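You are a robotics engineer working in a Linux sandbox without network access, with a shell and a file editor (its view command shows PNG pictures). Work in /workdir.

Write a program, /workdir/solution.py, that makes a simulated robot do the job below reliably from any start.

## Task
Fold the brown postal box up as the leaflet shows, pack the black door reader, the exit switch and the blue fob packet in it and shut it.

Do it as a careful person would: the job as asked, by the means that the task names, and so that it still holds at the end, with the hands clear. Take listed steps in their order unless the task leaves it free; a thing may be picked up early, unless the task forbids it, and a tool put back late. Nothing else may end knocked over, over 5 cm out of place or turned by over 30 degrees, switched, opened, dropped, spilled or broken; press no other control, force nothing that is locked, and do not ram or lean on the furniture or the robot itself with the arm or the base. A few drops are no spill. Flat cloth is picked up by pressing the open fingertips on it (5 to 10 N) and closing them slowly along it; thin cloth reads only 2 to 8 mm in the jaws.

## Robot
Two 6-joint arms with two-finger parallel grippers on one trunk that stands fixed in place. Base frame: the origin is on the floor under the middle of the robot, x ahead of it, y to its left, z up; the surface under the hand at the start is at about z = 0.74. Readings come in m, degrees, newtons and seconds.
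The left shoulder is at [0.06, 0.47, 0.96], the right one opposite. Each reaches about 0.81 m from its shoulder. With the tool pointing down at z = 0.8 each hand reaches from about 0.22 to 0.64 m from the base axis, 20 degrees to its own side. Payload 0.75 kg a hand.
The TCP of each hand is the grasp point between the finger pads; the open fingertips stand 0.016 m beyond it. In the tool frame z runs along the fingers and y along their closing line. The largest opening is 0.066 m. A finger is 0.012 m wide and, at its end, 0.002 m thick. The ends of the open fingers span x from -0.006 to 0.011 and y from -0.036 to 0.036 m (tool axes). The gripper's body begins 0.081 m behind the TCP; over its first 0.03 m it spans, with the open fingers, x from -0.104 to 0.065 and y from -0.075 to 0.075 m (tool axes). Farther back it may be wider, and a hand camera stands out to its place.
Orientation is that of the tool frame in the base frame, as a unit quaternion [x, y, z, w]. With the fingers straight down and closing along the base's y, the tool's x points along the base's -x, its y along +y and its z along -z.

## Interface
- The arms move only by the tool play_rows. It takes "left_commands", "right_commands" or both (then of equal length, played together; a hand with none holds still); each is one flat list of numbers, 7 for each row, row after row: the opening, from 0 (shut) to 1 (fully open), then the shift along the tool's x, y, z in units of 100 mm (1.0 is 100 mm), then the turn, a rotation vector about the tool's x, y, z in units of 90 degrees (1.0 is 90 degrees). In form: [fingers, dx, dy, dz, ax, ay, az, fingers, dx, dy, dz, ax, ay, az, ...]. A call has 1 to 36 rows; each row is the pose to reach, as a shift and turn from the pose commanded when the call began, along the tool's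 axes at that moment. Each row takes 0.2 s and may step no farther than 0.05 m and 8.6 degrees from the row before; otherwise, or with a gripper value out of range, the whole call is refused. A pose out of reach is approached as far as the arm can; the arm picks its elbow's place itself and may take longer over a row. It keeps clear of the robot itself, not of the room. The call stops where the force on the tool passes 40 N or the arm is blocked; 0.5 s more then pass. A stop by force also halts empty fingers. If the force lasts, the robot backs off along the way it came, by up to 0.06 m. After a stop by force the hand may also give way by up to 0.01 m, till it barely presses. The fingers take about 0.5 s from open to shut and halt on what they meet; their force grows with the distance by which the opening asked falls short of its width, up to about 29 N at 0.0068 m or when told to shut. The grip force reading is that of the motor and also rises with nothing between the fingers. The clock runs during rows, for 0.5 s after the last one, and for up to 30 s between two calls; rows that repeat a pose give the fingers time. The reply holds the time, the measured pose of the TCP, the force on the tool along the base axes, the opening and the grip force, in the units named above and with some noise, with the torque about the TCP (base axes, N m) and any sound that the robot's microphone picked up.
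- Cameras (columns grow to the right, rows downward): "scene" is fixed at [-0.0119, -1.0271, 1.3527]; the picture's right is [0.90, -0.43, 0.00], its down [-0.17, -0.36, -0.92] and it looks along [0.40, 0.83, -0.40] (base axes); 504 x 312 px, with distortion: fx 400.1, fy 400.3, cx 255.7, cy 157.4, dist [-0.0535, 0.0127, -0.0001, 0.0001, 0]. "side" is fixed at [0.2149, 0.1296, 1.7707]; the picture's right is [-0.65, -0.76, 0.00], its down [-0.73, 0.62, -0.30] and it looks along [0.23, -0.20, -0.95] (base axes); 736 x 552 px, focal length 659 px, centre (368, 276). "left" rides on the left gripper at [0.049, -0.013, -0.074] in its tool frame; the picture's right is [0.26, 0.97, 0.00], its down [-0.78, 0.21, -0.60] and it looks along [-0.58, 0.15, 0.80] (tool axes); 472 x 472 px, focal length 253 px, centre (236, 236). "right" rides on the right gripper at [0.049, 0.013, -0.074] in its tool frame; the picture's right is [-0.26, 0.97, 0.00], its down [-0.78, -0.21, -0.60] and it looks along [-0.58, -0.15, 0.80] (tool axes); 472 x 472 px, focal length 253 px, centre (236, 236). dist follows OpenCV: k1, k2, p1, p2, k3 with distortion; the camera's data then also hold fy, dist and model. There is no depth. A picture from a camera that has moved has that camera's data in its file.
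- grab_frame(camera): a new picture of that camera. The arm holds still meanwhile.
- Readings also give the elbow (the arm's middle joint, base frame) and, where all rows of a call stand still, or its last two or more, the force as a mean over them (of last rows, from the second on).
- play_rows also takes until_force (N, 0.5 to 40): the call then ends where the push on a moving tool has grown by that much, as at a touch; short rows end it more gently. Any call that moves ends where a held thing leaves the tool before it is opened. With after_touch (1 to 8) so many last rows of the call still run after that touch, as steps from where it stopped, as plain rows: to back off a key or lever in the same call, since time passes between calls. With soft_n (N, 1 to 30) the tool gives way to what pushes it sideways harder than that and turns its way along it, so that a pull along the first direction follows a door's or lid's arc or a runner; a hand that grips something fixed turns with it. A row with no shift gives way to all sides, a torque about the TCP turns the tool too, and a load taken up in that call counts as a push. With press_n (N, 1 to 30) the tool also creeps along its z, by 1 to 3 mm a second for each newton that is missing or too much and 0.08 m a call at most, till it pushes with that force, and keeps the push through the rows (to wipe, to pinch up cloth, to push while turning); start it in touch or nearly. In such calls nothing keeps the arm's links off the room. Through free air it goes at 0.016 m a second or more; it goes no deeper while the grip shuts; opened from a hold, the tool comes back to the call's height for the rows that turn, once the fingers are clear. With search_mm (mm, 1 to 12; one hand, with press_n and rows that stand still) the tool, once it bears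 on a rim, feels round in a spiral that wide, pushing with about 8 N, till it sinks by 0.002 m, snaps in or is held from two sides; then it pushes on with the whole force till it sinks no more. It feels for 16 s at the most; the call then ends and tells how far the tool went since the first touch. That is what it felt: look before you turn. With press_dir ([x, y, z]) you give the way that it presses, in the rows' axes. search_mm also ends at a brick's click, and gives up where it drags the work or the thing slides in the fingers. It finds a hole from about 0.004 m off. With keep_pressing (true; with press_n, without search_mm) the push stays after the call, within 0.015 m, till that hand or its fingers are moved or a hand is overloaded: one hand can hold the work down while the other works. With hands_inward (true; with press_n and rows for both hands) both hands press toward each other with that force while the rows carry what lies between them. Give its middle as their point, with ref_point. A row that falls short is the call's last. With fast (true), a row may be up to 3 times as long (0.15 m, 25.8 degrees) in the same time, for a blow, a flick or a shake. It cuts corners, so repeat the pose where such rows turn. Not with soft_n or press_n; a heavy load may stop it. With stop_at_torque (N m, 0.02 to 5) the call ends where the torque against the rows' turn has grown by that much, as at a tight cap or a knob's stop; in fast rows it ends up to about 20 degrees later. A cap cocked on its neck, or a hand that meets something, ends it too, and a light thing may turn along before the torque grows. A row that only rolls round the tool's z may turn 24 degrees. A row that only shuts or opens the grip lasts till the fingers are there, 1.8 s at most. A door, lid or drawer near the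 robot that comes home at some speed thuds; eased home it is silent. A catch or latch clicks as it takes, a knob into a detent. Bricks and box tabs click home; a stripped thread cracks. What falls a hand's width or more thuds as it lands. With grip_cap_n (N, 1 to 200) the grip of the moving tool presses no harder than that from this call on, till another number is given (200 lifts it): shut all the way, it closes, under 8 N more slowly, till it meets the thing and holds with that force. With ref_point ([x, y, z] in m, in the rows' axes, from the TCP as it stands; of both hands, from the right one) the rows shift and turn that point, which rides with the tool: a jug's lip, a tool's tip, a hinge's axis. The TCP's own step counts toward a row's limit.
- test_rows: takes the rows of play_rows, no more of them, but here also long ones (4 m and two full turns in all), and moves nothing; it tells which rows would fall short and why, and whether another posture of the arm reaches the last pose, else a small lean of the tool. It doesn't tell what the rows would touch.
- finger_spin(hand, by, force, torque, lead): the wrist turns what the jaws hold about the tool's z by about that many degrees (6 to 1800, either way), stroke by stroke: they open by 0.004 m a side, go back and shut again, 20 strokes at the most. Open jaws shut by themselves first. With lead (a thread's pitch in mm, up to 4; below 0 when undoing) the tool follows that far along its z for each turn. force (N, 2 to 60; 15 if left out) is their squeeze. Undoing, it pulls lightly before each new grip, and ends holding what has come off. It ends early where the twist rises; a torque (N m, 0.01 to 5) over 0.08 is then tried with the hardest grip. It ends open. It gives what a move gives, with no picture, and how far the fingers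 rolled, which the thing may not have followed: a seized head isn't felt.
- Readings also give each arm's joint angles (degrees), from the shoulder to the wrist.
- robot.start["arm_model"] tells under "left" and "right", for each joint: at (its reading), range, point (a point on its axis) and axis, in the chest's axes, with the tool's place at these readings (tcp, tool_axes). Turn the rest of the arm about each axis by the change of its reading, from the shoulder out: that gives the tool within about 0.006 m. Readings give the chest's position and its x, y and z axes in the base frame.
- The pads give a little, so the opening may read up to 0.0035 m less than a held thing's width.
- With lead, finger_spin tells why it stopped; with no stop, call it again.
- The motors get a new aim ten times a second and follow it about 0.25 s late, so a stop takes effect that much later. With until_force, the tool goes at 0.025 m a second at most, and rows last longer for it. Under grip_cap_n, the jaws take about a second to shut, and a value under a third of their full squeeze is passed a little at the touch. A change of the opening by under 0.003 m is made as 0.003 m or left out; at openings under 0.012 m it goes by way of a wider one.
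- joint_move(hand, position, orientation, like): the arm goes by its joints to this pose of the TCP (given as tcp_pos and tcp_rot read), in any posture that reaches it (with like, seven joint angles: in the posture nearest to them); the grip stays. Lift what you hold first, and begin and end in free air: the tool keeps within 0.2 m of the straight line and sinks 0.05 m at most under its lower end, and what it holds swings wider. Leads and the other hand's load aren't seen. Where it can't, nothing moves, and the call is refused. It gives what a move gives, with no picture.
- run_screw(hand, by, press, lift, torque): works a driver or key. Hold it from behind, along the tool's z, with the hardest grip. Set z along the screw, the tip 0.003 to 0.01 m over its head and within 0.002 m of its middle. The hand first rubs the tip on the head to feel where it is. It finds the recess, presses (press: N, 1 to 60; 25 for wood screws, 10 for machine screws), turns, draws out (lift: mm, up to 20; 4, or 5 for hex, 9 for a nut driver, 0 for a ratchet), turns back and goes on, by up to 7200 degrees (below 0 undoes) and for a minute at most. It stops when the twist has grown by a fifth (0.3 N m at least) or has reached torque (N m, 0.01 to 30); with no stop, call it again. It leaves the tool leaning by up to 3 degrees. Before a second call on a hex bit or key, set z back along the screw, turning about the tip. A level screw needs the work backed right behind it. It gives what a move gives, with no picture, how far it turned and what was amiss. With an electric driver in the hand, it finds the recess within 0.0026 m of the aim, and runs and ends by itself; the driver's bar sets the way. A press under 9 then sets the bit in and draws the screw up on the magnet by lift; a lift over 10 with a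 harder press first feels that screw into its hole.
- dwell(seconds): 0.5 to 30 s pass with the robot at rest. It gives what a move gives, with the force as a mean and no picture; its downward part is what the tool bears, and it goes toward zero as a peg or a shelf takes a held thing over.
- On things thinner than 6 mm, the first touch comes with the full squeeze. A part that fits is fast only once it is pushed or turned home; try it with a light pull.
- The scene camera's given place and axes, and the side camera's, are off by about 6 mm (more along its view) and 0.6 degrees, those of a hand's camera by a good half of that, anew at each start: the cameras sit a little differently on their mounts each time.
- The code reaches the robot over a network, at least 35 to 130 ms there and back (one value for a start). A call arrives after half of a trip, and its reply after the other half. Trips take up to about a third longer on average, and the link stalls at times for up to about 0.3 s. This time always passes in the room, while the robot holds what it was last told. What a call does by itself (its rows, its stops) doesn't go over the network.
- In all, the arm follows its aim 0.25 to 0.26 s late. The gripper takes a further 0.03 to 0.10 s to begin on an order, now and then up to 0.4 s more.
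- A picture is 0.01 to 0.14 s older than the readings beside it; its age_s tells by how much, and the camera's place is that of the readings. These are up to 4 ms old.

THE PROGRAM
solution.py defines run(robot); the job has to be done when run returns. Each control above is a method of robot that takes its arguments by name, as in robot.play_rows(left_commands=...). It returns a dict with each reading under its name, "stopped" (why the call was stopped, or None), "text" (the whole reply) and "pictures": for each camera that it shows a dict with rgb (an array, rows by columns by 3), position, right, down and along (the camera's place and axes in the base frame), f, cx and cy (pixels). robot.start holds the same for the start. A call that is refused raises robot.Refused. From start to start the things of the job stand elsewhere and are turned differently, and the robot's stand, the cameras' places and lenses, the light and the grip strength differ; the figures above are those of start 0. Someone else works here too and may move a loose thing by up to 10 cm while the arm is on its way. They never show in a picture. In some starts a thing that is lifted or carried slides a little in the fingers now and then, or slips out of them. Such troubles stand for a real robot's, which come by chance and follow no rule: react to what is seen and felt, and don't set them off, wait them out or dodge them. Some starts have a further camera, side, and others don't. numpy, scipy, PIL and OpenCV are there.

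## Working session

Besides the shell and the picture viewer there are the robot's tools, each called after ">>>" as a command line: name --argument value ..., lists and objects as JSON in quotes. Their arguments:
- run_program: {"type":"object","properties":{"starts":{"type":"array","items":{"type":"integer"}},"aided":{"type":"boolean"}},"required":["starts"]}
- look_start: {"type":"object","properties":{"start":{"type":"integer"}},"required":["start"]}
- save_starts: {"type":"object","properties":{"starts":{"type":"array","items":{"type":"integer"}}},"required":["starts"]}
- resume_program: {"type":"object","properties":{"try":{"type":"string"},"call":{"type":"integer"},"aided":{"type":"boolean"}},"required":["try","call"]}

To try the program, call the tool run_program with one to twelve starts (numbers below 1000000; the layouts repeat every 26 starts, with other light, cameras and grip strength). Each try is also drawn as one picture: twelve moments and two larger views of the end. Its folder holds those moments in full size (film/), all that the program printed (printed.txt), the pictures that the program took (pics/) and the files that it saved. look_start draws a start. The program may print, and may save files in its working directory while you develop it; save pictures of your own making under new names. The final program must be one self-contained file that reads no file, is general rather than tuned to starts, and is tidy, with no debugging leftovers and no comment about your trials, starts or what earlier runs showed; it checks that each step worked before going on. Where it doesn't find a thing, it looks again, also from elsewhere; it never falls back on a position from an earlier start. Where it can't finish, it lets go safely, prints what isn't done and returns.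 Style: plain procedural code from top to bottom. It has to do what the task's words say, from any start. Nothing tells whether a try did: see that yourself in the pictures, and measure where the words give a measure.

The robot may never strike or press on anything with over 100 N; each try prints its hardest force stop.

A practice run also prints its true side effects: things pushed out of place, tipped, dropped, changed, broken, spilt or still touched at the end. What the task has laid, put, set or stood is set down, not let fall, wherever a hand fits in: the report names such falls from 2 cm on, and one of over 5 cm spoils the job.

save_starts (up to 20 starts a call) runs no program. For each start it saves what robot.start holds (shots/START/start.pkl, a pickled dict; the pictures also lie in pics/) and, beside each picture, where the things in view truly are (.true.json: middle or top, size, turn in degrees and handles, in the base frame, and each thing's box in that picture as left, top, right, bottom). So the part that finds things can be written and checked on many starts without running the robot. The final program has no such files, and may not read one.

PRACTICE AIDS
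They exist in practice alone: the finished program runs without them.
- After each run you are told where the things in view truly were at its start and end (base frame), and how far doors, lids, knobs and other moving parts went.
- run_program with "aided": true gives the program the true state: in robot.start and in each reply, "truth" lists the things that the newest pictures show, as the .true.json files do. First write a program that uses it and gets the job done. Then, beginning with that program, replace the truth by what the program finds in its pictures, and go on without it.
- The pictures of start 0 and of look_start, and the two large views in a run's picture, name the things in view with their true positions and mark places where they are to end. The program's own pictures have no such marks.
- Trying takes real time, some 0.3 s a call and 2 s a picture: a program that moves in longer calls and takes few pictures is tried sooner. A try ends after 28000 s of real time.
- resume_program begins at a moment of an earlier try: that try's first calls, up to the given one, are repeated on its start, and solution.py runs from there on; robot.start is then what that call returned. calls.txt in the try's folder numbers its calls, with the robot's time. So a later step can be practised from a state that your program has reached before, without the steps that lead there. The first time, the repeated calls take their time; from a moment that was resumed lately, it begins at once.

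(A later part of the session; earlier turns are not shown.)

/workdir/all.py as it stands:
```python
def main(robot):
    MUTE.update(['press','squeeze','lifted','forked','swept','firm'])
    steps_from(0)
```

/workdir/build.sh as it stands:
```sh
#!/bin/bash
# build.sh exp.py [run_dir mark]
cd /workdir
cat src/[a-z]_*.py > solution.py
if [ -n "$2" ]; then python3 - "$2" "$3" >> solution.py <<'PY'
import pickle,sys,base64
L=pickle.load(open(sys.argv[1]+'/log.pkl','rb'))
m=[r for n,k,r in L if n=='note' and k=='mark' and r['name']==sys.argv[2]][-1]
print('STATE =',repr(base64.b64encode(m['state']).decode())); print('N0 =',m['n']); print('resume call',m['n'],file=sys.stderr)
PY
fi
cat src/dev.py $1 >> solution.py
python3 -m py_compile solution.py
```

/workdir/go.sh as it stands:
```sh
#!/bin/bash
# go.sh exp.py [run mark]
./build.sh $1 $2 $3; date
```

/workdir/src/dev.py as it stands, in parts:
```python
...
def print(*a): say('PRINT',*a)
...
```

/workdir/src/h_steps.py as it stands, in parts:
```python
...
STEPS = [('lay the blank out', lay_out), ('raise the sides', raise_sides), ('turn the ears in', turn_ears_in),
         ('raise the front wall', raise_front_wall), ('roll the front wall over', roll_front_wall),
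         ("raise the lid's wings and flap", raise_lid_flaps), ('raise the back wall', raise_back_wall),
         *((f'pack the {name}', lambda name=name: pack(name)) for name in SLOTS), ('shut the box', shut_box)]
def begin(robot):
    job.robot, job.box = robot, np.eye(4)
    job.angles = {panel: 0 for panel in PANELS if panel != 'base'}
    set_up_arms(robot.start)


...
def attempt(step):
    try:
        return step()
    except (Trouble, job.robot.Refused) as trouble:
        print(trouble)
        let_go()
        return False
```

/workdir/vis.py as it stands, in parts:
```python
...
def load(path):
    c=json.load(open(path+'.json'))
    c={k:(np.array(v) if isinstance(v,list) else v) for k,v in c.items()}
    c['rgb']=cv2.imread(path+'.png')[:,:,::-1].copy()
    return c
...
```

```bash
cd /workdir && cat > src/i_run.py <<'EOF'


def run(robot):
    begin(robot)
    for done, (_, step) in enumerate(STEPS):
        if not any(attempt(step) for _ in range(4)):
            attempt(let_go)
            print('Not done:', ', '.join(name for name, _ in STEPS[done:]))
            return
    print('The box is folded, packed and shut.')
EOF
cat > final.py <<'EOF'
# builds the clean solution.py from src/
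import glob,re,ast
s=''.join(open(f).read() for f in sorted(glob.glob('/workdir/src/[a-z]_*.py')))
s=''.join(l for l in s.splitlines(True) if not re.match(r'\s*(rp\(|rp_cal\(|rp_packed\(|mark\(|job\.quality)',l))
ast.parse(s); open('/workdir/solution.py','w').write(s); print(len(s.splitlines()),'lines')
EOF
python3 final.py; python3 -m pyflakes solution.py 2>&1 | head; grep -n "def attempt" -A 9 src/h_steps.py; python3 - <<'EOF'
import pickle
L=pickle.load(open('/workdir/layouts.pkl','rb'))
print(type(L), len(L))
try:
    for k in sorted(L): print(k, L[k] if not isinstance(L[k],dict) else {a:b for a,b in list(L[k].items())[:5]})
except Exception as e: print(e, L[0])
EOF
```

```text
1362 lines
python3.13: No module named pyflakes
342:def attempt(step):
343-    try:
344-        return step()
345-    except (Trouble, job.robot.Refused) as trouble:
346-        print(trouble)
347-        let_go()
348-        return False
<class 'dict'> 26
0 {'brown postal box': {'name': 'brown postal box', 'centre': [0.5, 0.2, 0.741], 'size': [0.183, 0.163, 0.003], 'yaw': -180.0, 'tilt': 0, 'foot_top_z': [0.74, 0.743]}, 'black door reader': {'name': 'black door reader', 'centre': [0.563, -0.262, 0.757], 'size': [0.09, 0.044, 0.018], 'yaw': -89.0, 'tilt': 0, 'foot_top_z': [0.748, 0.766], 'box': [214, 215, 269, 249]}, 'brown postal box inside': {'name': 'brown postal box inside', 'top': [0.5, 0.198, 0.743], 'size': [0.156, 0.126], 'yaw': -180.0}, 'exit switch': {'name': 'exit switch', 'centre': [0.478, -0.264, 0.757], 'size': [0.07, 0.044, 0.018], 'yaw': -89.0, 'tilt': 0, 'foot_top_z': [0.748, 0.766], 'box': [201, 171, 251, 210]}, 'blue fob packet': {'name': 'blue fob packet', 'centre': [0.395, -0.266, 0.756], 'size': [0.07, 0.045, 0.017], 'yaw': -89.0, 'tilt': 0, 'foot_top_z': [0.748, 0.765],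 'box': [177, 115, 235, 164]}}
1 {'brown postal box': {'name': 'brown postal box', 'centre': [0.35, 0.15, 0.741], 'size': [0.183, 0.163, 0.003], 'yaw': -180.0, 'tilt': 0, 'foot_top_z': [0.74, 0.743]}, 'black door reader': {'name': 'black door reader', 'centre': [0.336, -0.398, 0.757], 'size': [0.09, 0.044, 0.018], 'yaw': 177.0, 'tilt': 0, 'foot_top_z': [0.748, 0.766], 'box': [57, 0, 132, 78]}, 'brown postal box inside': {'name': 'brown postal box inside', 'top': [0.35, 0.148, 0.743], 'size': [0.156, 0.126], 'yaw': -180.0}, 'exit switch': {'name': 'exit switch', 'centre': [0.34, -0.313, 0.757], 'size': [0.07, 0.044, 0.018], 'yaw': 177.0, 'tilt': 0, 'foot_top_z': [0.748, 0.766], 'box': [150, 0, 208, 47]}, 'blue fob packet': {'name': 'blue fob packet', 'centre': [0.344, -0.23, 0.756], 'size': [0.07, 0.045, 0.017], 'yaw': 177.0, 'tilt': 0, 'foot_top_z': [0.748, 0.765], 'box': [242, 0, 295, 27]}}
2 {'brown postal box': {'name': 'brown postal box', 'centre': [0.4, 0.2, 0.741], 'size': [0.183, 0.163, 0.003], 'yaw': -180.0, 'tilt': 0, 'foot_top_z': [0.74, 0.743]}, 'black door reader': {'name': 'black door reader', 'centre': [0.482, -0.244, 0.757], 'size': [0.09, 0.044, 0.018], 'yaw': -73.0, 'tilt': 0, 'foot_top_z': [0.748, 0.766], 'box': [227, 147, 304, 211]}, 'brown postal box inside': {'name': 'brown postal box inside', 'top': [0.4, 0.198, 0.743], 'size': [0.156, 0.126], 'yaw': -180.0}, 'exit switch': {'name': 'exit switch', 'centre': [0.401, -0.269, 0.757], 'size': [0.07, 0.044, 0.018], 'yaw': -73.0, 'tilt': 0, 'foot_top_z': [0.748, 0.766], 'box': [191, 80, 265, 153]}, 'blue fob packet': {'name': 'blue fob packet', 'centre': [0.322, -0.293, 0.756], 'size': [0.07, 0.045, 0.017], 'yaw': -73.0, 'tilt': 0, 'foot_top_z': [0.748, 0.765], 'box': [135, 0, 224, 84]}}
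3 {'brown postal box': {'name': 'brown postal box', 'centre': [0.45, 0.05, 0.741], 'size': [0.183, 0.163, 0.003], 'yaw': -180.0, 'tilt': 0, 'foot_top_z': [0.74, 0.743]}, 'black door reader': {'name': 'black door reader', 'centre': [0.522, -0.401, 0.757], 'size': [0.09, 0.044, 0.018], 'yaw': -90.0, 'tilt': 0, 'foot_top_z': [0.748, 0.766], 'box': [183, 217, 246, 252]}, 'brown postal box inside': {'name': 'brown postal box inside', 'top': [0.45, 0.048, 0.743], 'size': [0.156, 0.126], 'yaw': -180.0}, 'exit switch': {'name': 'exit switch', 'centre': [0.437, -0.401, 0.757], 'size': [0.07, 0.044, 0.018], 'yaw': -90.0, 'tilt': 0, 'foot_top_z': [0.748, 0.766], 'box': [168, 163, 227, 206]}, 'blue fob packet': {'name': 'blue fob packet', 'centre': [0.354, -0.4, 0.756], 'size': [0.07, 0.045, 0.017], 'yaw': -90.0, 'tilt': 0, 'foot_top_z': [0.748, 0.765], 'box': [139, 91, 211, 149]}}
4 {'brown postal box': {'name': 'brown postal box', 'centre': [0.35, 0.1, 0.741], 'size': [0.183, 0.163, 0.003], 'yaw': -180.0, 'tilt': 0, 'foot_top_z': [0.74, 0.743]}, 'black door reader': {'name': 'black door reader', 'centre': [0.435, -0.419, 0.757], 'size': [0.09, 0.044, 0.018], 'yaw': -109.0, 'tilt': 0, 'foot_top_z': [0.748, 0.766], 'box': [172, 76, 246, 123]}, 'brown postal box inside': {'name': 'brown postal box inside', 'top': [0.35, 0.098, 0.743], 'size': [0.156, 0.126], 'yaw': -180.0}, 'exit switch': {'name': 'exit switch', 'centre': [0.355, -0.392, 0.757], 'size': [0.07, 0.044, 0.018], 'yaw': -109.0, 'tilt': 0, 'foot_top_z': [0.748, 0.766], 'box': [179, 0, 246, 42]}, 'blue fob packet': {'name': 'blue fob packet', 'centre': [0.276, -0.365, 0.756], 'size': [0.07, 0.045, 0.017], 'yaw': -109.0, 'tilt': 0, 'foot_top_z': [0.748, 0.765]}}
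5 {'brown postal box': {'name': 'brown postal box', 'centre': [0.35, 0.15, 0.741], 'size': [0.183, 0.163, 0.003], 'yaw': -180.0, 'tilt': 0, 'foot_top_z': [0.74, 0.743]}, 'black door reader': {'name': 'black door reader', 'centre': [0.241, -0.305, 0.757], 'size': [0.09, 0.044, 0.018], 'yaw': 81.0, 'tilt': 0, 'foot_top_z': [0.748, 0.766]}, 'brown postal box inside': {'name': 'brown postal box inside', 'top': [0.35, 0.148, 0.743], 'size': [0.156, 0.126], 'yaw': -180.0}, 'exit switch': {'name': 'exit switch', 'centre': [0.325, -0.318, 0.757], 'size': [0.07, 0.044, 0.018], 'yaw': 81.0, 'tilt': 0, 'foot_top_z': [0.748, 0.766]}, 'blue fob packet': {'name': 'blue fob packet', 'centre': [0.407, -0.33, 0.756], 'size': [0.07, 0.045, 0.017], 'yaw': 81.0, 'tilt': 0, 'foot_top_z': [0.748, 0.765], 'box': [294, 9, 366, 61]}}
6 {'brown postal box': {'name': 'brown postal box', 'centre': [0.45, 0.1, 0.741], 'size': [0.183, 0.163, 0.003], 'yaw': -180.0, 'tilt': 0, 'foot_top_z': [0.74, 0.743]}, 'black door reader': {'name': 'black door reader', 'centre': [0.522, -0.362, 0.757], 'size': [0.09, 0.044, 0.018], 'yaw': -91.0, 'tilt': 0, 'foot_top_z': [0.748, 0.766], 'box': [198, 187, 259, 222]}, 'brown postal box inside': {'name': 'brown postal box inside', 'top': [0.45, 0.098, 0.743], 'size': [0.156, 0.126], 'yaw': -180.0}, 'exit switch': {'name': 'exit switch', 'centre': [0.437, -0.36, 0.757], 'size': [0.07, 0.044, 0.018], 'yaw': -91.0, 'tilt': 0, 'foot_top_z': [0.748, 0.766], 'box': [186, 130, 244, 174]}, 'blue fob packet': {'name': 'blue fob packet', 'centre': [0.354, -0.359, 0.756], 'size': [0.07, 0.045, 0.017], 'yaw': -91.0, 'tilt': 0, 'foot_top_z': [0.748, 0.765], 'box': [161, 52, 232, 112]}}
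7 {'brown postal box': {'name': 'brown postal box', 'centre': [0.35, 0.1, 0.741], 'size': [0.183, 0.163, 0.003], 'yaw': -180.0, 'tilt': 0, 'foot_top_z': [0.74, 0.743]}, 'black door reader': {'name': 'black door reader', 'centre': [0.453, -0.353, 0.757], 'size': [0.09, 0.044, 0.018], 'yaw': -92.0, 'tilt': 0, 'foot_top_z': [0.748, 0.766], 'box': [208, 77, 282, 131]}, 'brown postal box inside': {'name': 'brown postal box inside', 'top': [0.35, 0.098, 0.743], 'size': [0.156, 0.126], 'yaw': -180.0}, 'exit switch': {'name': 'exit switch', 'centre': [0.368, -0.351, 0.757], 'size': [0.07, 0.044, 0.018], 'yaw': -92.0, 'tilt': 0, 'foot_top_z': [0.748, 0.766], 'box': [193, 0, 265, 54]}, 'blue fob packet': {'name': 'blue fob packet', 'centre': [0.285, -0.348, 0.756], 'size': [0.07, 0.045, 0.017], 'yaw': -92.0, 'tilt': 0, 'foot_top_z': [0.748, 0.765]}}
8 {'brown postal box': {'name': 'brown postal box', 'centre': [0.35, 0.05, 0.741], 'size': [0.183, 0.163, 0.003], 'yaw': -180.0, 'tilt': 0, 'foot_top_z': [0.74, 0.743]}, 'black door reader': {'name': 'black door reader', 'centre': [0.425, -0.371, 0.757], 'size': [0.09, 0.044, 0.018], 'yaw': -84.0, 'tilt': 0, 'foot_top_z': [0.748, 0.766], 'box': [249, 151, 312, 198]}, 'brown postal box inside': {'name': 'brown postal box inside', 'top': [0.35, 0.048, 0.743], 'size': [0.156, 0.126], 'yaw': -180.0}, 'exit switch': {'name': 'exit switch', 'centre': [0.341, -0.38, 0.757], 'size': [0.07, 0.044, 0.018], 'yaw': -84.0, 'tilt': 0, 'foot_top_z': [0.748, 0.766], 'box': [234, 94, 291, 147]}, 'blue fob packet': {'name': 'blue fob packet', 'centre': [0.258, -0.389, 0.756], 'size': [0.07, 0.045, 0.017], 'yaw': -84.0, 'tilt': 0, 'foot_top_z': [0.748, 0.765], 'box': [206, 16, 273, 86]}}
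9 {'brown postal box': {'name': 'brown postal box', 'centre': [0.4, 0.15, 0.741], 'size': [0.183, 0.163, 0.003], 'yaw': -180.0, 'tilt': 0, 'foot_top_z': [0.74, 0.743]}, 'black door reader': {'name': 'black door reader', 'centre': [0.469, -0.346, 0.757], 'size': [0.09, 0.044, 0.018], 'yaw': -106.0, 'tilt': 0, 'foot_top_z': [0.748, 0.766], 'box': [182, 130, 251, 165]}, 'brown postal box inside': {'name': 'brown postal box inside', 'top': [0.4, 0.148, 0.743], 'size': [0.156, 0.126], 'yaw': -180.0}, 'exit switch': {'name': 'exit switch', 'centre': [0.387, -0.323, 0.757], 'size': [0.07, 0.044, 0.018], 'yaw': -106.0, 'tilt': 0, 'foot_top_z': [0.748, 0.766], 'box': [180, 50, 244, 97]}, 'blue fob packet': {'name': 'blue fob packet', 'centre': [0.307, -0.301, 0.756], 'size': [0.07, 0.045, 0.017], 'yaw': -106.0, 'tilt': 0, 'foot_top_z': [0.748, 0.765], 'box': [173, 0, 244, 5]}}
10 {'brown postal box': {'name': 'brown postal box', 'centre': [0.45, 0.15, 0.741], 'size': [0.183, 0.163, 0.003], 'yaw': -180.0, 'tilt': 0, 'foot_top_z': [0.74, 0.743], 'box': [452, 107, 472, 176]}, 'black door reader': {'name': 'black door reader', 'centre': [0.536, -0.307, 0.757], 'size': [0.09, 0.044, 0.018], 'yaw': -96.0, 'tilt': 0, 'foot_top_z': [0.748, 0.766], 'box': [189, 219, 244, 246]}, 'brown postal box inside': {'name': 'brown postal box inside', 'top': [0.45, 0.148, 0.743], 'size': [0.156, 0.126], 'yaw': -180.0}, 'exit switch': {'name': 'exit switch', 'centre': [0.452, -0.298, 0.757], 'size': [0.07, 0.044, 0.018], 'yaw': -96.0, 'tilt': 0, 'foot_top_z': [0.748, 0.766], 'box': [184, 170, 233, 203]}, 'blue fob packet': {'name': 'blue fob packet', 'centre': [0.369, -0.289, 0.756], 'size': [0.07, 0.045, 0.017], 'yaw': -96.0, 'tilt': 0, 'foot_top_z': [0.748, 0.765], 'box': [170, 109, 228, 151]}}
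11 {'brown postal box': {'name': 'brown postal box', 'centre': [0.395, 0.096, 0.741], 'size': [0.183, 0.163, 0.003], 'yaw': 180.0, 'tilt': 0, 'foot_top_z': [0.74, 0.743]}, 'black door reader': {'name': 'black door reader', 'centre': [0.488, -0.347, 0.757], 'size': [0.09, 0.044, 0.018], 'yaw': -89.0, 'tilt': 0, 'foot_top_z': [0.748, 0.766], 'box': [220, 140, 284, 184]}, 'brown postal box inside': {'name': 'brown postal box inside', 'top': [0.395, 0.094, 0.743], 'size': [0.156, 0.126], 'yaw': 180.0}, 'exit switch': {'name': 'exit switch', 'centre': [0.403, -0.348, 0.757], 'size': [0.07, 0.044, 0.018], 'yaw': -89.0, 'tilt': 0, 'foot_top_z': [0.748, 0.766], 'box': [208, 75, 267, 126]}, 'blue fob packet': {'name': 'blue fob packet', 'centre': [0.32, -0.349, 0.756], 'size': [0.07, 0.045, 0.017], 'yaw': -89.0, 'tilt': 0, 'foot_top_z': [0.748, 0.765], 'box': [183, 0, 253, 56]}}
12 {'brown postal box': {'name': 'brown postal box', 'centre': [0.5, 0.2, 0.741], 'size': [0.183, 0.163, 0.003], 'yaw': -180.0, 'tilt': 0, 'foot_top_z': [0.74, 0.743]}, 'black door reader': {'name': 'black door reader', 'centre': [0.564, -0.238, 0.757], 'size': [0.09, 0.044, 0.018], 'yaw': -72.0, 'tilt': 0, 'foot_top_z': [0.748, 0.766], 'box': [228, 220, 285, 265]}, 'brown postal box inside': {'name': 'brown postal box inside', 'top': [0.5, 0.198, 0.743], 'size': [0.156, 0.126], 'yaw': -180.0}, 'exit switch': {'name': 'exit switch', 'centre': [0.483, -0.263, 0.757], 'size': [0.07, 0.044, 0.018], 'yaw': -72.0, 'tilt': 0, 'foot_top_z': [0.748, 0.766], 'box': [198, 183, 250, 230]}, 'blue fob packet': {'name': 'blue fob packet', 'centre': [0.403, -0.288, 0.756], 'size': [0.07, 0.045, 0.017], 'yaw': -72.0, 'tilt': 0, 'foot_top_z': [0.748, 0.765], 'box': [155, 135, 216, 194]}}
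13 {'brown postal box': {'name': 'brown postal box', 'centre': [0.4, 0.1, 0.741], 'size': [0.183, 0.163, 0.003], 'yaw': -180.0, 'tilt': 0, 'foot_top_z': [0.74, 0.743]}, 'black door reader': {'name': 'black door reader', 'centre': [0.46, -0.322, 0.757], 'size': [0.09, 0.044, 0.018], 'yaw': -82.0, 'tilt': 0, 'foot_top_z': [0.748, 0.766], 'box': [239, 135, 314, 192]}, 'brown postal box inside': {'name': 'brown postal box inside', 'top': [0.4, 0.098, 0.743], 'size': [0.156, 0.126], 'yaw': -180.0}, 'exit switch': {'name': 'exit switch', 'centre': [0.376, -0.333, 0.757], 'size': [0.07, 0.044, 0.018], 'yaw': -82.0, 'tilt': 0, 'foot_top_z': [0.748, 0.766], 'box': [220, 59, 292, 128]}, 'blue fob packet': {'name': 'blue fob packet', 'centre': [0.294, -0.344, 0.756], 'size': [0.07, 0.045, 0.017], 'yaw': -82.0, 'tilt': 0, 'foot_top_z': [0.748, 0.765], 'box': [187, 0, 272, 45]}}
14 {'brown postal box': {'name': 'brown postal box', 'centre': [0.45, 0.1, 0.741], 'size': [0.183, 0.163, 0.003], 'yaw': -180.0, 'tilt': 0, 'foot_top_z': [0.74, 0.743]}, 'black door reader': {'name': 'black door reader', 'centre': [0.424, -0.474, 0.757], 'size': [0.09, 0.044, 0.018], 'yaw': -173.0, 'tilt': 0, 'foot_top_z': [0.748, 0.766], 'box': [103, 95, 172, 179]}, 'brown postal box inside': {'name': 'brown postal box inside', 'top': [0.45, 0.098, 0.743], 'size': [0.156, 0.126], 'yaw': -180.0}, 'exit switch': {'name': 'exit switch', 'centre': [0.413, -0.389, 0.757], 'size': [0.07, 0.044, 0.018], 'yaw': -173.0, 'tilt': 0, 'foot_top_z': [0.748, 0.766], 'box': [173, 76, 231, 151]}, 'blue fob packet': {'name': 'blue fob packet', 'centre': [0.403, -0.307, 0.756], 'size': [0.07, 0.045, 0.017], 'yaw': -173.0, 'tilt': 0, 'foot_top_z': [0.748, 0.765], 'box': [244, 44, 300, 130]}}
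15 {'brown postal box': {'name': 'brown postal box', 'centre': [0.5, 0.2, 0.741], 'size': [0.183, 0.163, 0.003], 'yaw': -180.0, 'tilt': 0, 'foot_top_z': [0.74, 0.743], 'box': [448, 128, 472, 169]}, 'black door reader': {'name': 'black door reader', 'centre': [0.567, -0.272, 0.757], 'size': [0.09, 0.044, 0.018], 'yaw': -97.0, 'tilt': 0, 'foot_top_z': [0.748, 0.766], 'box': [178, 269, 232, 295]}, 'brown postal box inside': {'name': 'brown postal box inside', 'top': [0.5, 0.198, 0.743], 'size': [0.156, 0.126], 'yaw': -180.0}, 'exit switch': {'name': 'exit switch', 'centre': [0.482, -0.262, 0.757], 'size': [0.07, 0.044, 0.018], 'yaw': -97.0, 'tilt': 0, 'foot_top_z': [0.748, 0.766], 'box': [170, 227, 219, 258]}, 'blue fob packet': {'name': 'blue fob packet', 'centre': [0.4, -0.252, 0.756], 'size': [0.07, 0.045, 0.017], 'yaw': -97.0, 'tilt': 0, 'foot_top_z': [0.748, 0.765], 'box': [152, 176, 209, 215]}}
16 {'brown postal box': {'name': 'brown postal box', 'centre': [0.45, 0.1, 0.741], 'size': [0.183, 0.163, 0.003], 'yaw': -180.0, 'tilt': 0, 'foot_top_z': [0.74, 0.743], 'box': [409, 28, 472, 172]}, 'black door reader': {'name': 'black door reader', 'centre': [0.335, -0.323, 0.757], 'size': [0.09, 0.044, 0.018], 'yaw': 81.0, 'tilt': 0, 'foot_top_z': [0.748, 0.766], 'box': [132, 82, 204, 126]}, 'brown postal box inside': {'name': 'brown postal box inside', 'top': [0.45, 0.098, 0.743], 'size': [0.156, 0.126], 'yaw': -180.0}, 'exit switch': {'name': 'exit switch', 'centre': [0.419, -0.336, 0.757], 'size': [0.07, 0.044, 0.018], 'yaw': 81.0, 'tilt': 0, 'foot_top_z': [0.748, 0.766], 'box': [157, 147, 208, 182]}, 'blue fob packet': {'name': 'blue fob packet', 'centre': [0.501, -0.349, 0.756], 'size': [0.07, 0.045, 0.017], 'yaw': 81.0, 'tilt': 0, 'foot_top_z': [0.748, 0.765], 'box': [170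, 196, 216, 228]}}
17 {'brown postal box': {'name': 'brown postal box', 'centre': [0.4, 0.15, 0.741], 'size': [0.183, 0.163, 0.003], 'yaw': -180.0, 'tilt': 0, 'foot_top_z': [0.74, 0.743]}, 'black door reader': {'name': 'black door reader', 'centre': [0.483, -0.304, 0.757], 'size': [0.09, 0.044, 0.018], 'yaw': -74.0, 'tilt': 0, 'foot_top_z': [0.748, 0.766], 'box': [171, 181, 244, 237]}, 'brown postal box inside': {'name': 'brown postal box inside', 'top': [0.4, 0.148, 0.743], 'size': [0.156, 0.126], 'yaw': -180.0}, 'exit switch': {'name': 'exit switch', 'centre': [0.401, -0.327, 0.757], 'size': [0.07, 0.044, 0.018], 'yaw': -74.0, 'tilt': 0, 'foot_top_z': [0.748, 0.766], 'box': [132, 119, 205, 184]}, 'blue fob packet': {'name': 'blue fob packet', 'centre': [0.321, -0.349, 0.756], 'size': [0.07, 0.045, 0.017], 'yaw': -74.0, 'tilt': 0, 'foot_top_z': [0.748, 0.765], 'box': [70, 30, 162, 119]}}
18 {'brown postal box': {'name': 'brown postal box', 'centre': [0.4, 0.2, 0.741], 'size': [0.183, 0.163, 0.003], 'yaw': -180.0, 'tilt': 0, 'foot_top_z': [0.74, 0.743], 'box': [455, 100, 472, 170]}, 'black door reader': {'name': 'black door reader', 'centre': [0.469, -0.258, 0.757], 'size': [0.09, 0.044, 0.018], 'yaw': -76.0, 'tilt': 0, 'foot_top_z': [0.748, 0.766], 'box': [171, 202, 232, 246]}, 'brown postal box inside': {'name': 'brown postal box inside', 'top': [0.4, 0.198, 0.743], 'size': [0.156, 0.126], 'yaw': -180.0}, 'exit switch': {'name': 'exit switch', 'centre': [0.386, -0.278, 0.757], 'size': [0.07, 0.044, 0.018], 'yaw': -76.0, 'tilt': 0, 'foot_top_z': [0.748, 0.766], 'box': [139, 155, 197, 204]}, 'blue fob packet': {'name': 'blue fob packet', 'centre': [0.305, -0.297, 0.756], 'size': [0.07, 0.045, 0.017], 'yaw': -76.0, 'tilt': 0, 'foot_top_z': [0.748, 0.765], 'box': [92, 93,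 162, 157]}}
19 {'brown postal box': {'name': 'brown postal box', 'centre': [0.45, 0.05, 0.741], 'size': [0.183, 0.163, 0.003], 'yaw': -180.0, 'tilt': 0, 'foot_top_z': [0.74, 0.743]}, 'black door reader': {'name': 'black door reader', 'centre': [0.513, -0.363, 0.757], 'size': [0.09, 0.044, 0.018], 'yaw': -75.0, 'tilt': 0, 'foot_top_z': [0.748, 0.766], 'box': [245, 154, 321, 214]}, 'brown postal box inside': {'name': 'brown postal box inside', 'top': [0.45, 0.048, 0.743], 'size': [0.156, 0.126], 'yaw': -180.0}, 'exit switch': {'name': 'exit switch', 'centre': [0.43, -0.384, 0.757], 'size': [0.07, 0.044, 0.018], 'yaw': -75.0, 'tilt': 0, 'foot_top_z': [0.748, 0.766], 'box': [215, 87, 288, 158]}, 'blue fob packet': {'name': 'blue fob packet', 'centre': [0.35, -0.405, 0.756], 'size': [0.07, 0.045, 0.017], 'yaw': -75.0, 'tilt': 0, 'foot_top_z': [0.748, 0.765], 'box': [166, 0, 254, 89]}}
20 {'brown postal box': {'name': 'brown postal box', 'centre': [0.45, 0.05, 0.741], 'size': [0.183, 0.163, 0.003], 'yaw': -180.0, 'tilt': 0, 'foot_top_z': [0.74, 0.743]}, 'black door reader': {'name': 'black door reader', 'centre': [0.511, -0.414, 0.757], 'size': [0.09, 0.044, 0.018], 'yaw': -113.0, 'tilt': 0, 'foot_top_z': [0.748, 0.766], 'box': [215, 163, 281, 203]}, 'brown postal box inside': {'name': 'brown postal box inside', 'top': [0.45, 0.048, 0.743], 'size': [0.156, 0.126], 'yaw': -180.0}, 'exit switch': {'name': 'exit switch', 'centre': [0.433, -0.381, 0.757], 'size': [0.07, 0.044, 0.018], 'yaw': -113.0, 'tilt': 0, 'foot_top_z': [0.748, 0.766], 'box': [229, 95, 290, 143]}, 'blue fob packet': {'name': 'blue fob packet', 'centre': [0.356, -0.349, 0.756], 'size': [0.07, 0.045, 0.017], 'yaw': -113.0, 'tilt': 0, 'foot_top_z': [0.748, 0.765], 'box': [238, 3, 312, 67]}}
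21 {'brown postal box': {'name': 'brown postal box', 'centre': [0.5, 0.2, 0.741], 'size': [0.183, 0.163, 0.003], 'yaw': -180.0, 'tilt': 0, 'foot_top_z': [0.74, 0.743]}, 'black door reader': {'name': 'black door reader', 'centre': [0.587, -0.252, 0.757], 'size': [0.09, 0.044, 0.018], 'yaw': -88.0, 'tilt': 0, 'foot_top_z': [0.748, 0.766], 'box': [211, 234, 272, 266]}, 'brown postal box inside': {'name': 'brown postal box inside', 'top': [0.5, 0.198, 0.743], 'size': [0.156, 0.126], 'yaw': -180.0}, 'exit switch': {'name': 'exit switch', 'centre': [0.502, -0.256, 0.757], 'size': [0.07, 0.044, 0.018], 'yaw': -88.0, 'tilt': 0, 'foot_top_z': [0.748, 0.766], 'box': [197, 186, 254, 226]}, 'blue fob packet': {'name': 'blue fob packet', 'centre': [0.42, -0.259, 0.756], 'size': [0.07, 0.045, 0.017], 'yaw': -88.0, 'tilt': 0, 'foot_top_z': [0.748, 0.765], 'box': [169, 122, 238, 177]}}
22 {'brown postal box': {'name': 'brown postal box', 'centre': [0.45, 0.15, 0.741], 'size': [0.183, 0.163, 0.003], 'yaw': -180.0, 'tilt': 0, 'foot_top_z': [0.74, 0.743]}, 'black door reader': {'name': 'black door reader', 'centre': [0.512, -0.274, 0.757], 'size': [0.09, 0.044, 0.018], 'yaw': -86.0, 'tilt': 0, 'foot_top_z': [0.748, 0.766], 'box': [159, 166, 235, 215]}, 'brown postal box inside': {'name': 'brown postal box inside', 'top': [0.45, 0.148, 0.743], 'size': [0.156, 0.126], 'yaw': -180.0}, 'exit switch': {'name': 'exit switch', 'centre': [0.427, -0.279, 0.757], 'size': [0.07, 0.044, 0.018], 'yaw': -86.0, 'tilt': 0, 'foot_top_z': [0.748, 0.766], 'box': [129, 93, 206, 155]}, 'blue fob packet': {'name': 'blue fob packet', 'centre': [0.344, -0.284, 0.756], 'size': [0.07, 0.045, 0.017], 'yaw': -86.0, 'tilt': 0, 'foot_top_z': [0.748, 0.765], 'box': [75, 0, 175, 75]}}
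23 {'brown postal box': {'name': 'brown postal box', 'centre': [0.45, 0.05, 0.741], 'size': [0.183, 0.163, 0.003], 'yaw': -180.0, 'tilt': 0, 'foot_top_z': [0.74, 0.743], 'box': [451, 85, 472, 178]}, 'black door reader': {'name': 'black door reader', 'centre': [0.523, -0.376, 0.757], 'size': [0.09, 0.044, 0.018], 'yaw': -78.0, 'tilt': 0, 'foot_top_z': [0.748, 0.766], 'box': [197, 202, 258, 246]}, 'brown postal box inside': {'name': 'brown postal box inside', 'top': [0.45, 0.048, 0.743], 'size': [0.156, 0.126], 'yaw': -180.0}, 'exit switch': {'name': 'exit switch', 'centre': [0.44, -0.394, 0.757], 'size': [0.07, 0.044, 0.018], 'yaw': -78.0, 'tilt': 0, 'foot_top_z': [0.748, 0.766], 'box': [171, 155, 228, 204]}, 'blue fob packet': {'name': 'blue fob packet', 'centre': [0.359, -0.411, 0.756], 'size': [0.07, 0.045, 0.017], 'yaw': -78.0, 'tilt': 0, 'foot_top_z': [0.748, 0.765], 'box': [130, 93, 198, 155]}}
24 {'brown postal box': {'name': 'brown postal box', 'centre': [0.35, 0.05, 0.741], 'size': [0.183, 0.163, 0.003], 'yaw': -180.0, 'tilt': 0, 'foot_top_z': [0.74, 0.743]}, 'black door reader': {'name': 'black door reader', 'centre': [0.426, -0.418, 0.757], 'size': [0.09, 0.044, 0.018], 'yaw': -88.0, 'tilt': 0, 'foot_top_z': [0.748, 0.766], 'box': [209, 193, 284, 238]}, 'brown postal box inside': {'name': 'brown postal box inside', 'top': [0.35, 0.048, 0.743], 'size': [0.156, 0.126], 'yaw': -180.0}, 'exit switch': {'name': 'exit switch', 'centre': [0.341, -0.422, 0.757], 'size': [0.07, 0.044, 0.018], 'yaw': -88.0, 'tilt': 0, 'foot_top_z': [0.748, 0.766], 'box': [194, 123, 264, 178]}, 'blue fob packet': {'name': 'blue fob packet', 'centre': [0.258, -0.425, 0.756], 'size': [0.07, 0.045, 0.017], 'yaw': -88.0, 'tilt': 0, 'foot_top_z': [0.748, 0.765], 'box': [163, 24, 248, 102]}}
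25 {'brown postal box': {'name': 'brown postal box', 'centre': [0.4, 0.1, 0.741], 'size': [0.183, 0.163, 0.003], 'yaw': -180.0, 'tilt': 0, 'foot_top_z': [0.74, 0.743]}, 'black door reader': {'name': 'black door reader', 'centre': [0.508, -0.394, 0.757], 'size': [0.09, 0.044, 0.018], 'yaw': -99.0, 'tilt': 0, 'foot_top_z': [0.748, 0.766], 'box': [196, 178, 258, 214]}, 'brown postal box inside': {'name': 'brown postal box inside', 'top': [0.4, 0.098, 0.743], 'size': [0.156, 0.126], 'yaw': -180.0}, 'exit switch': {'name': 'exit switch', 'centre': [0.424, -0.381, 0.757], 'size': [0.07, 0.044, 0.018], 'yaw': -99.0, 'tilt': 0, 'foot_top_z': [0.748, 0.766], 'box': [190, 116, 248, 159]}, 'blue fob packet': {'name': 'blue fob packet', 'centre': [0.342, -0.368, 0.756], 'size': [0.07, 0.045, 0.017], 'yaw': -99.0, 'tilt': 0, 'foot_top_z': [0.748, 0.765], 'box': [173, 32, 242, 89]}}
```

```bash
cd /workdir && ./go.sh all.py
```

```text
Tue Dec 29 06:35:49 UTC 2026
```

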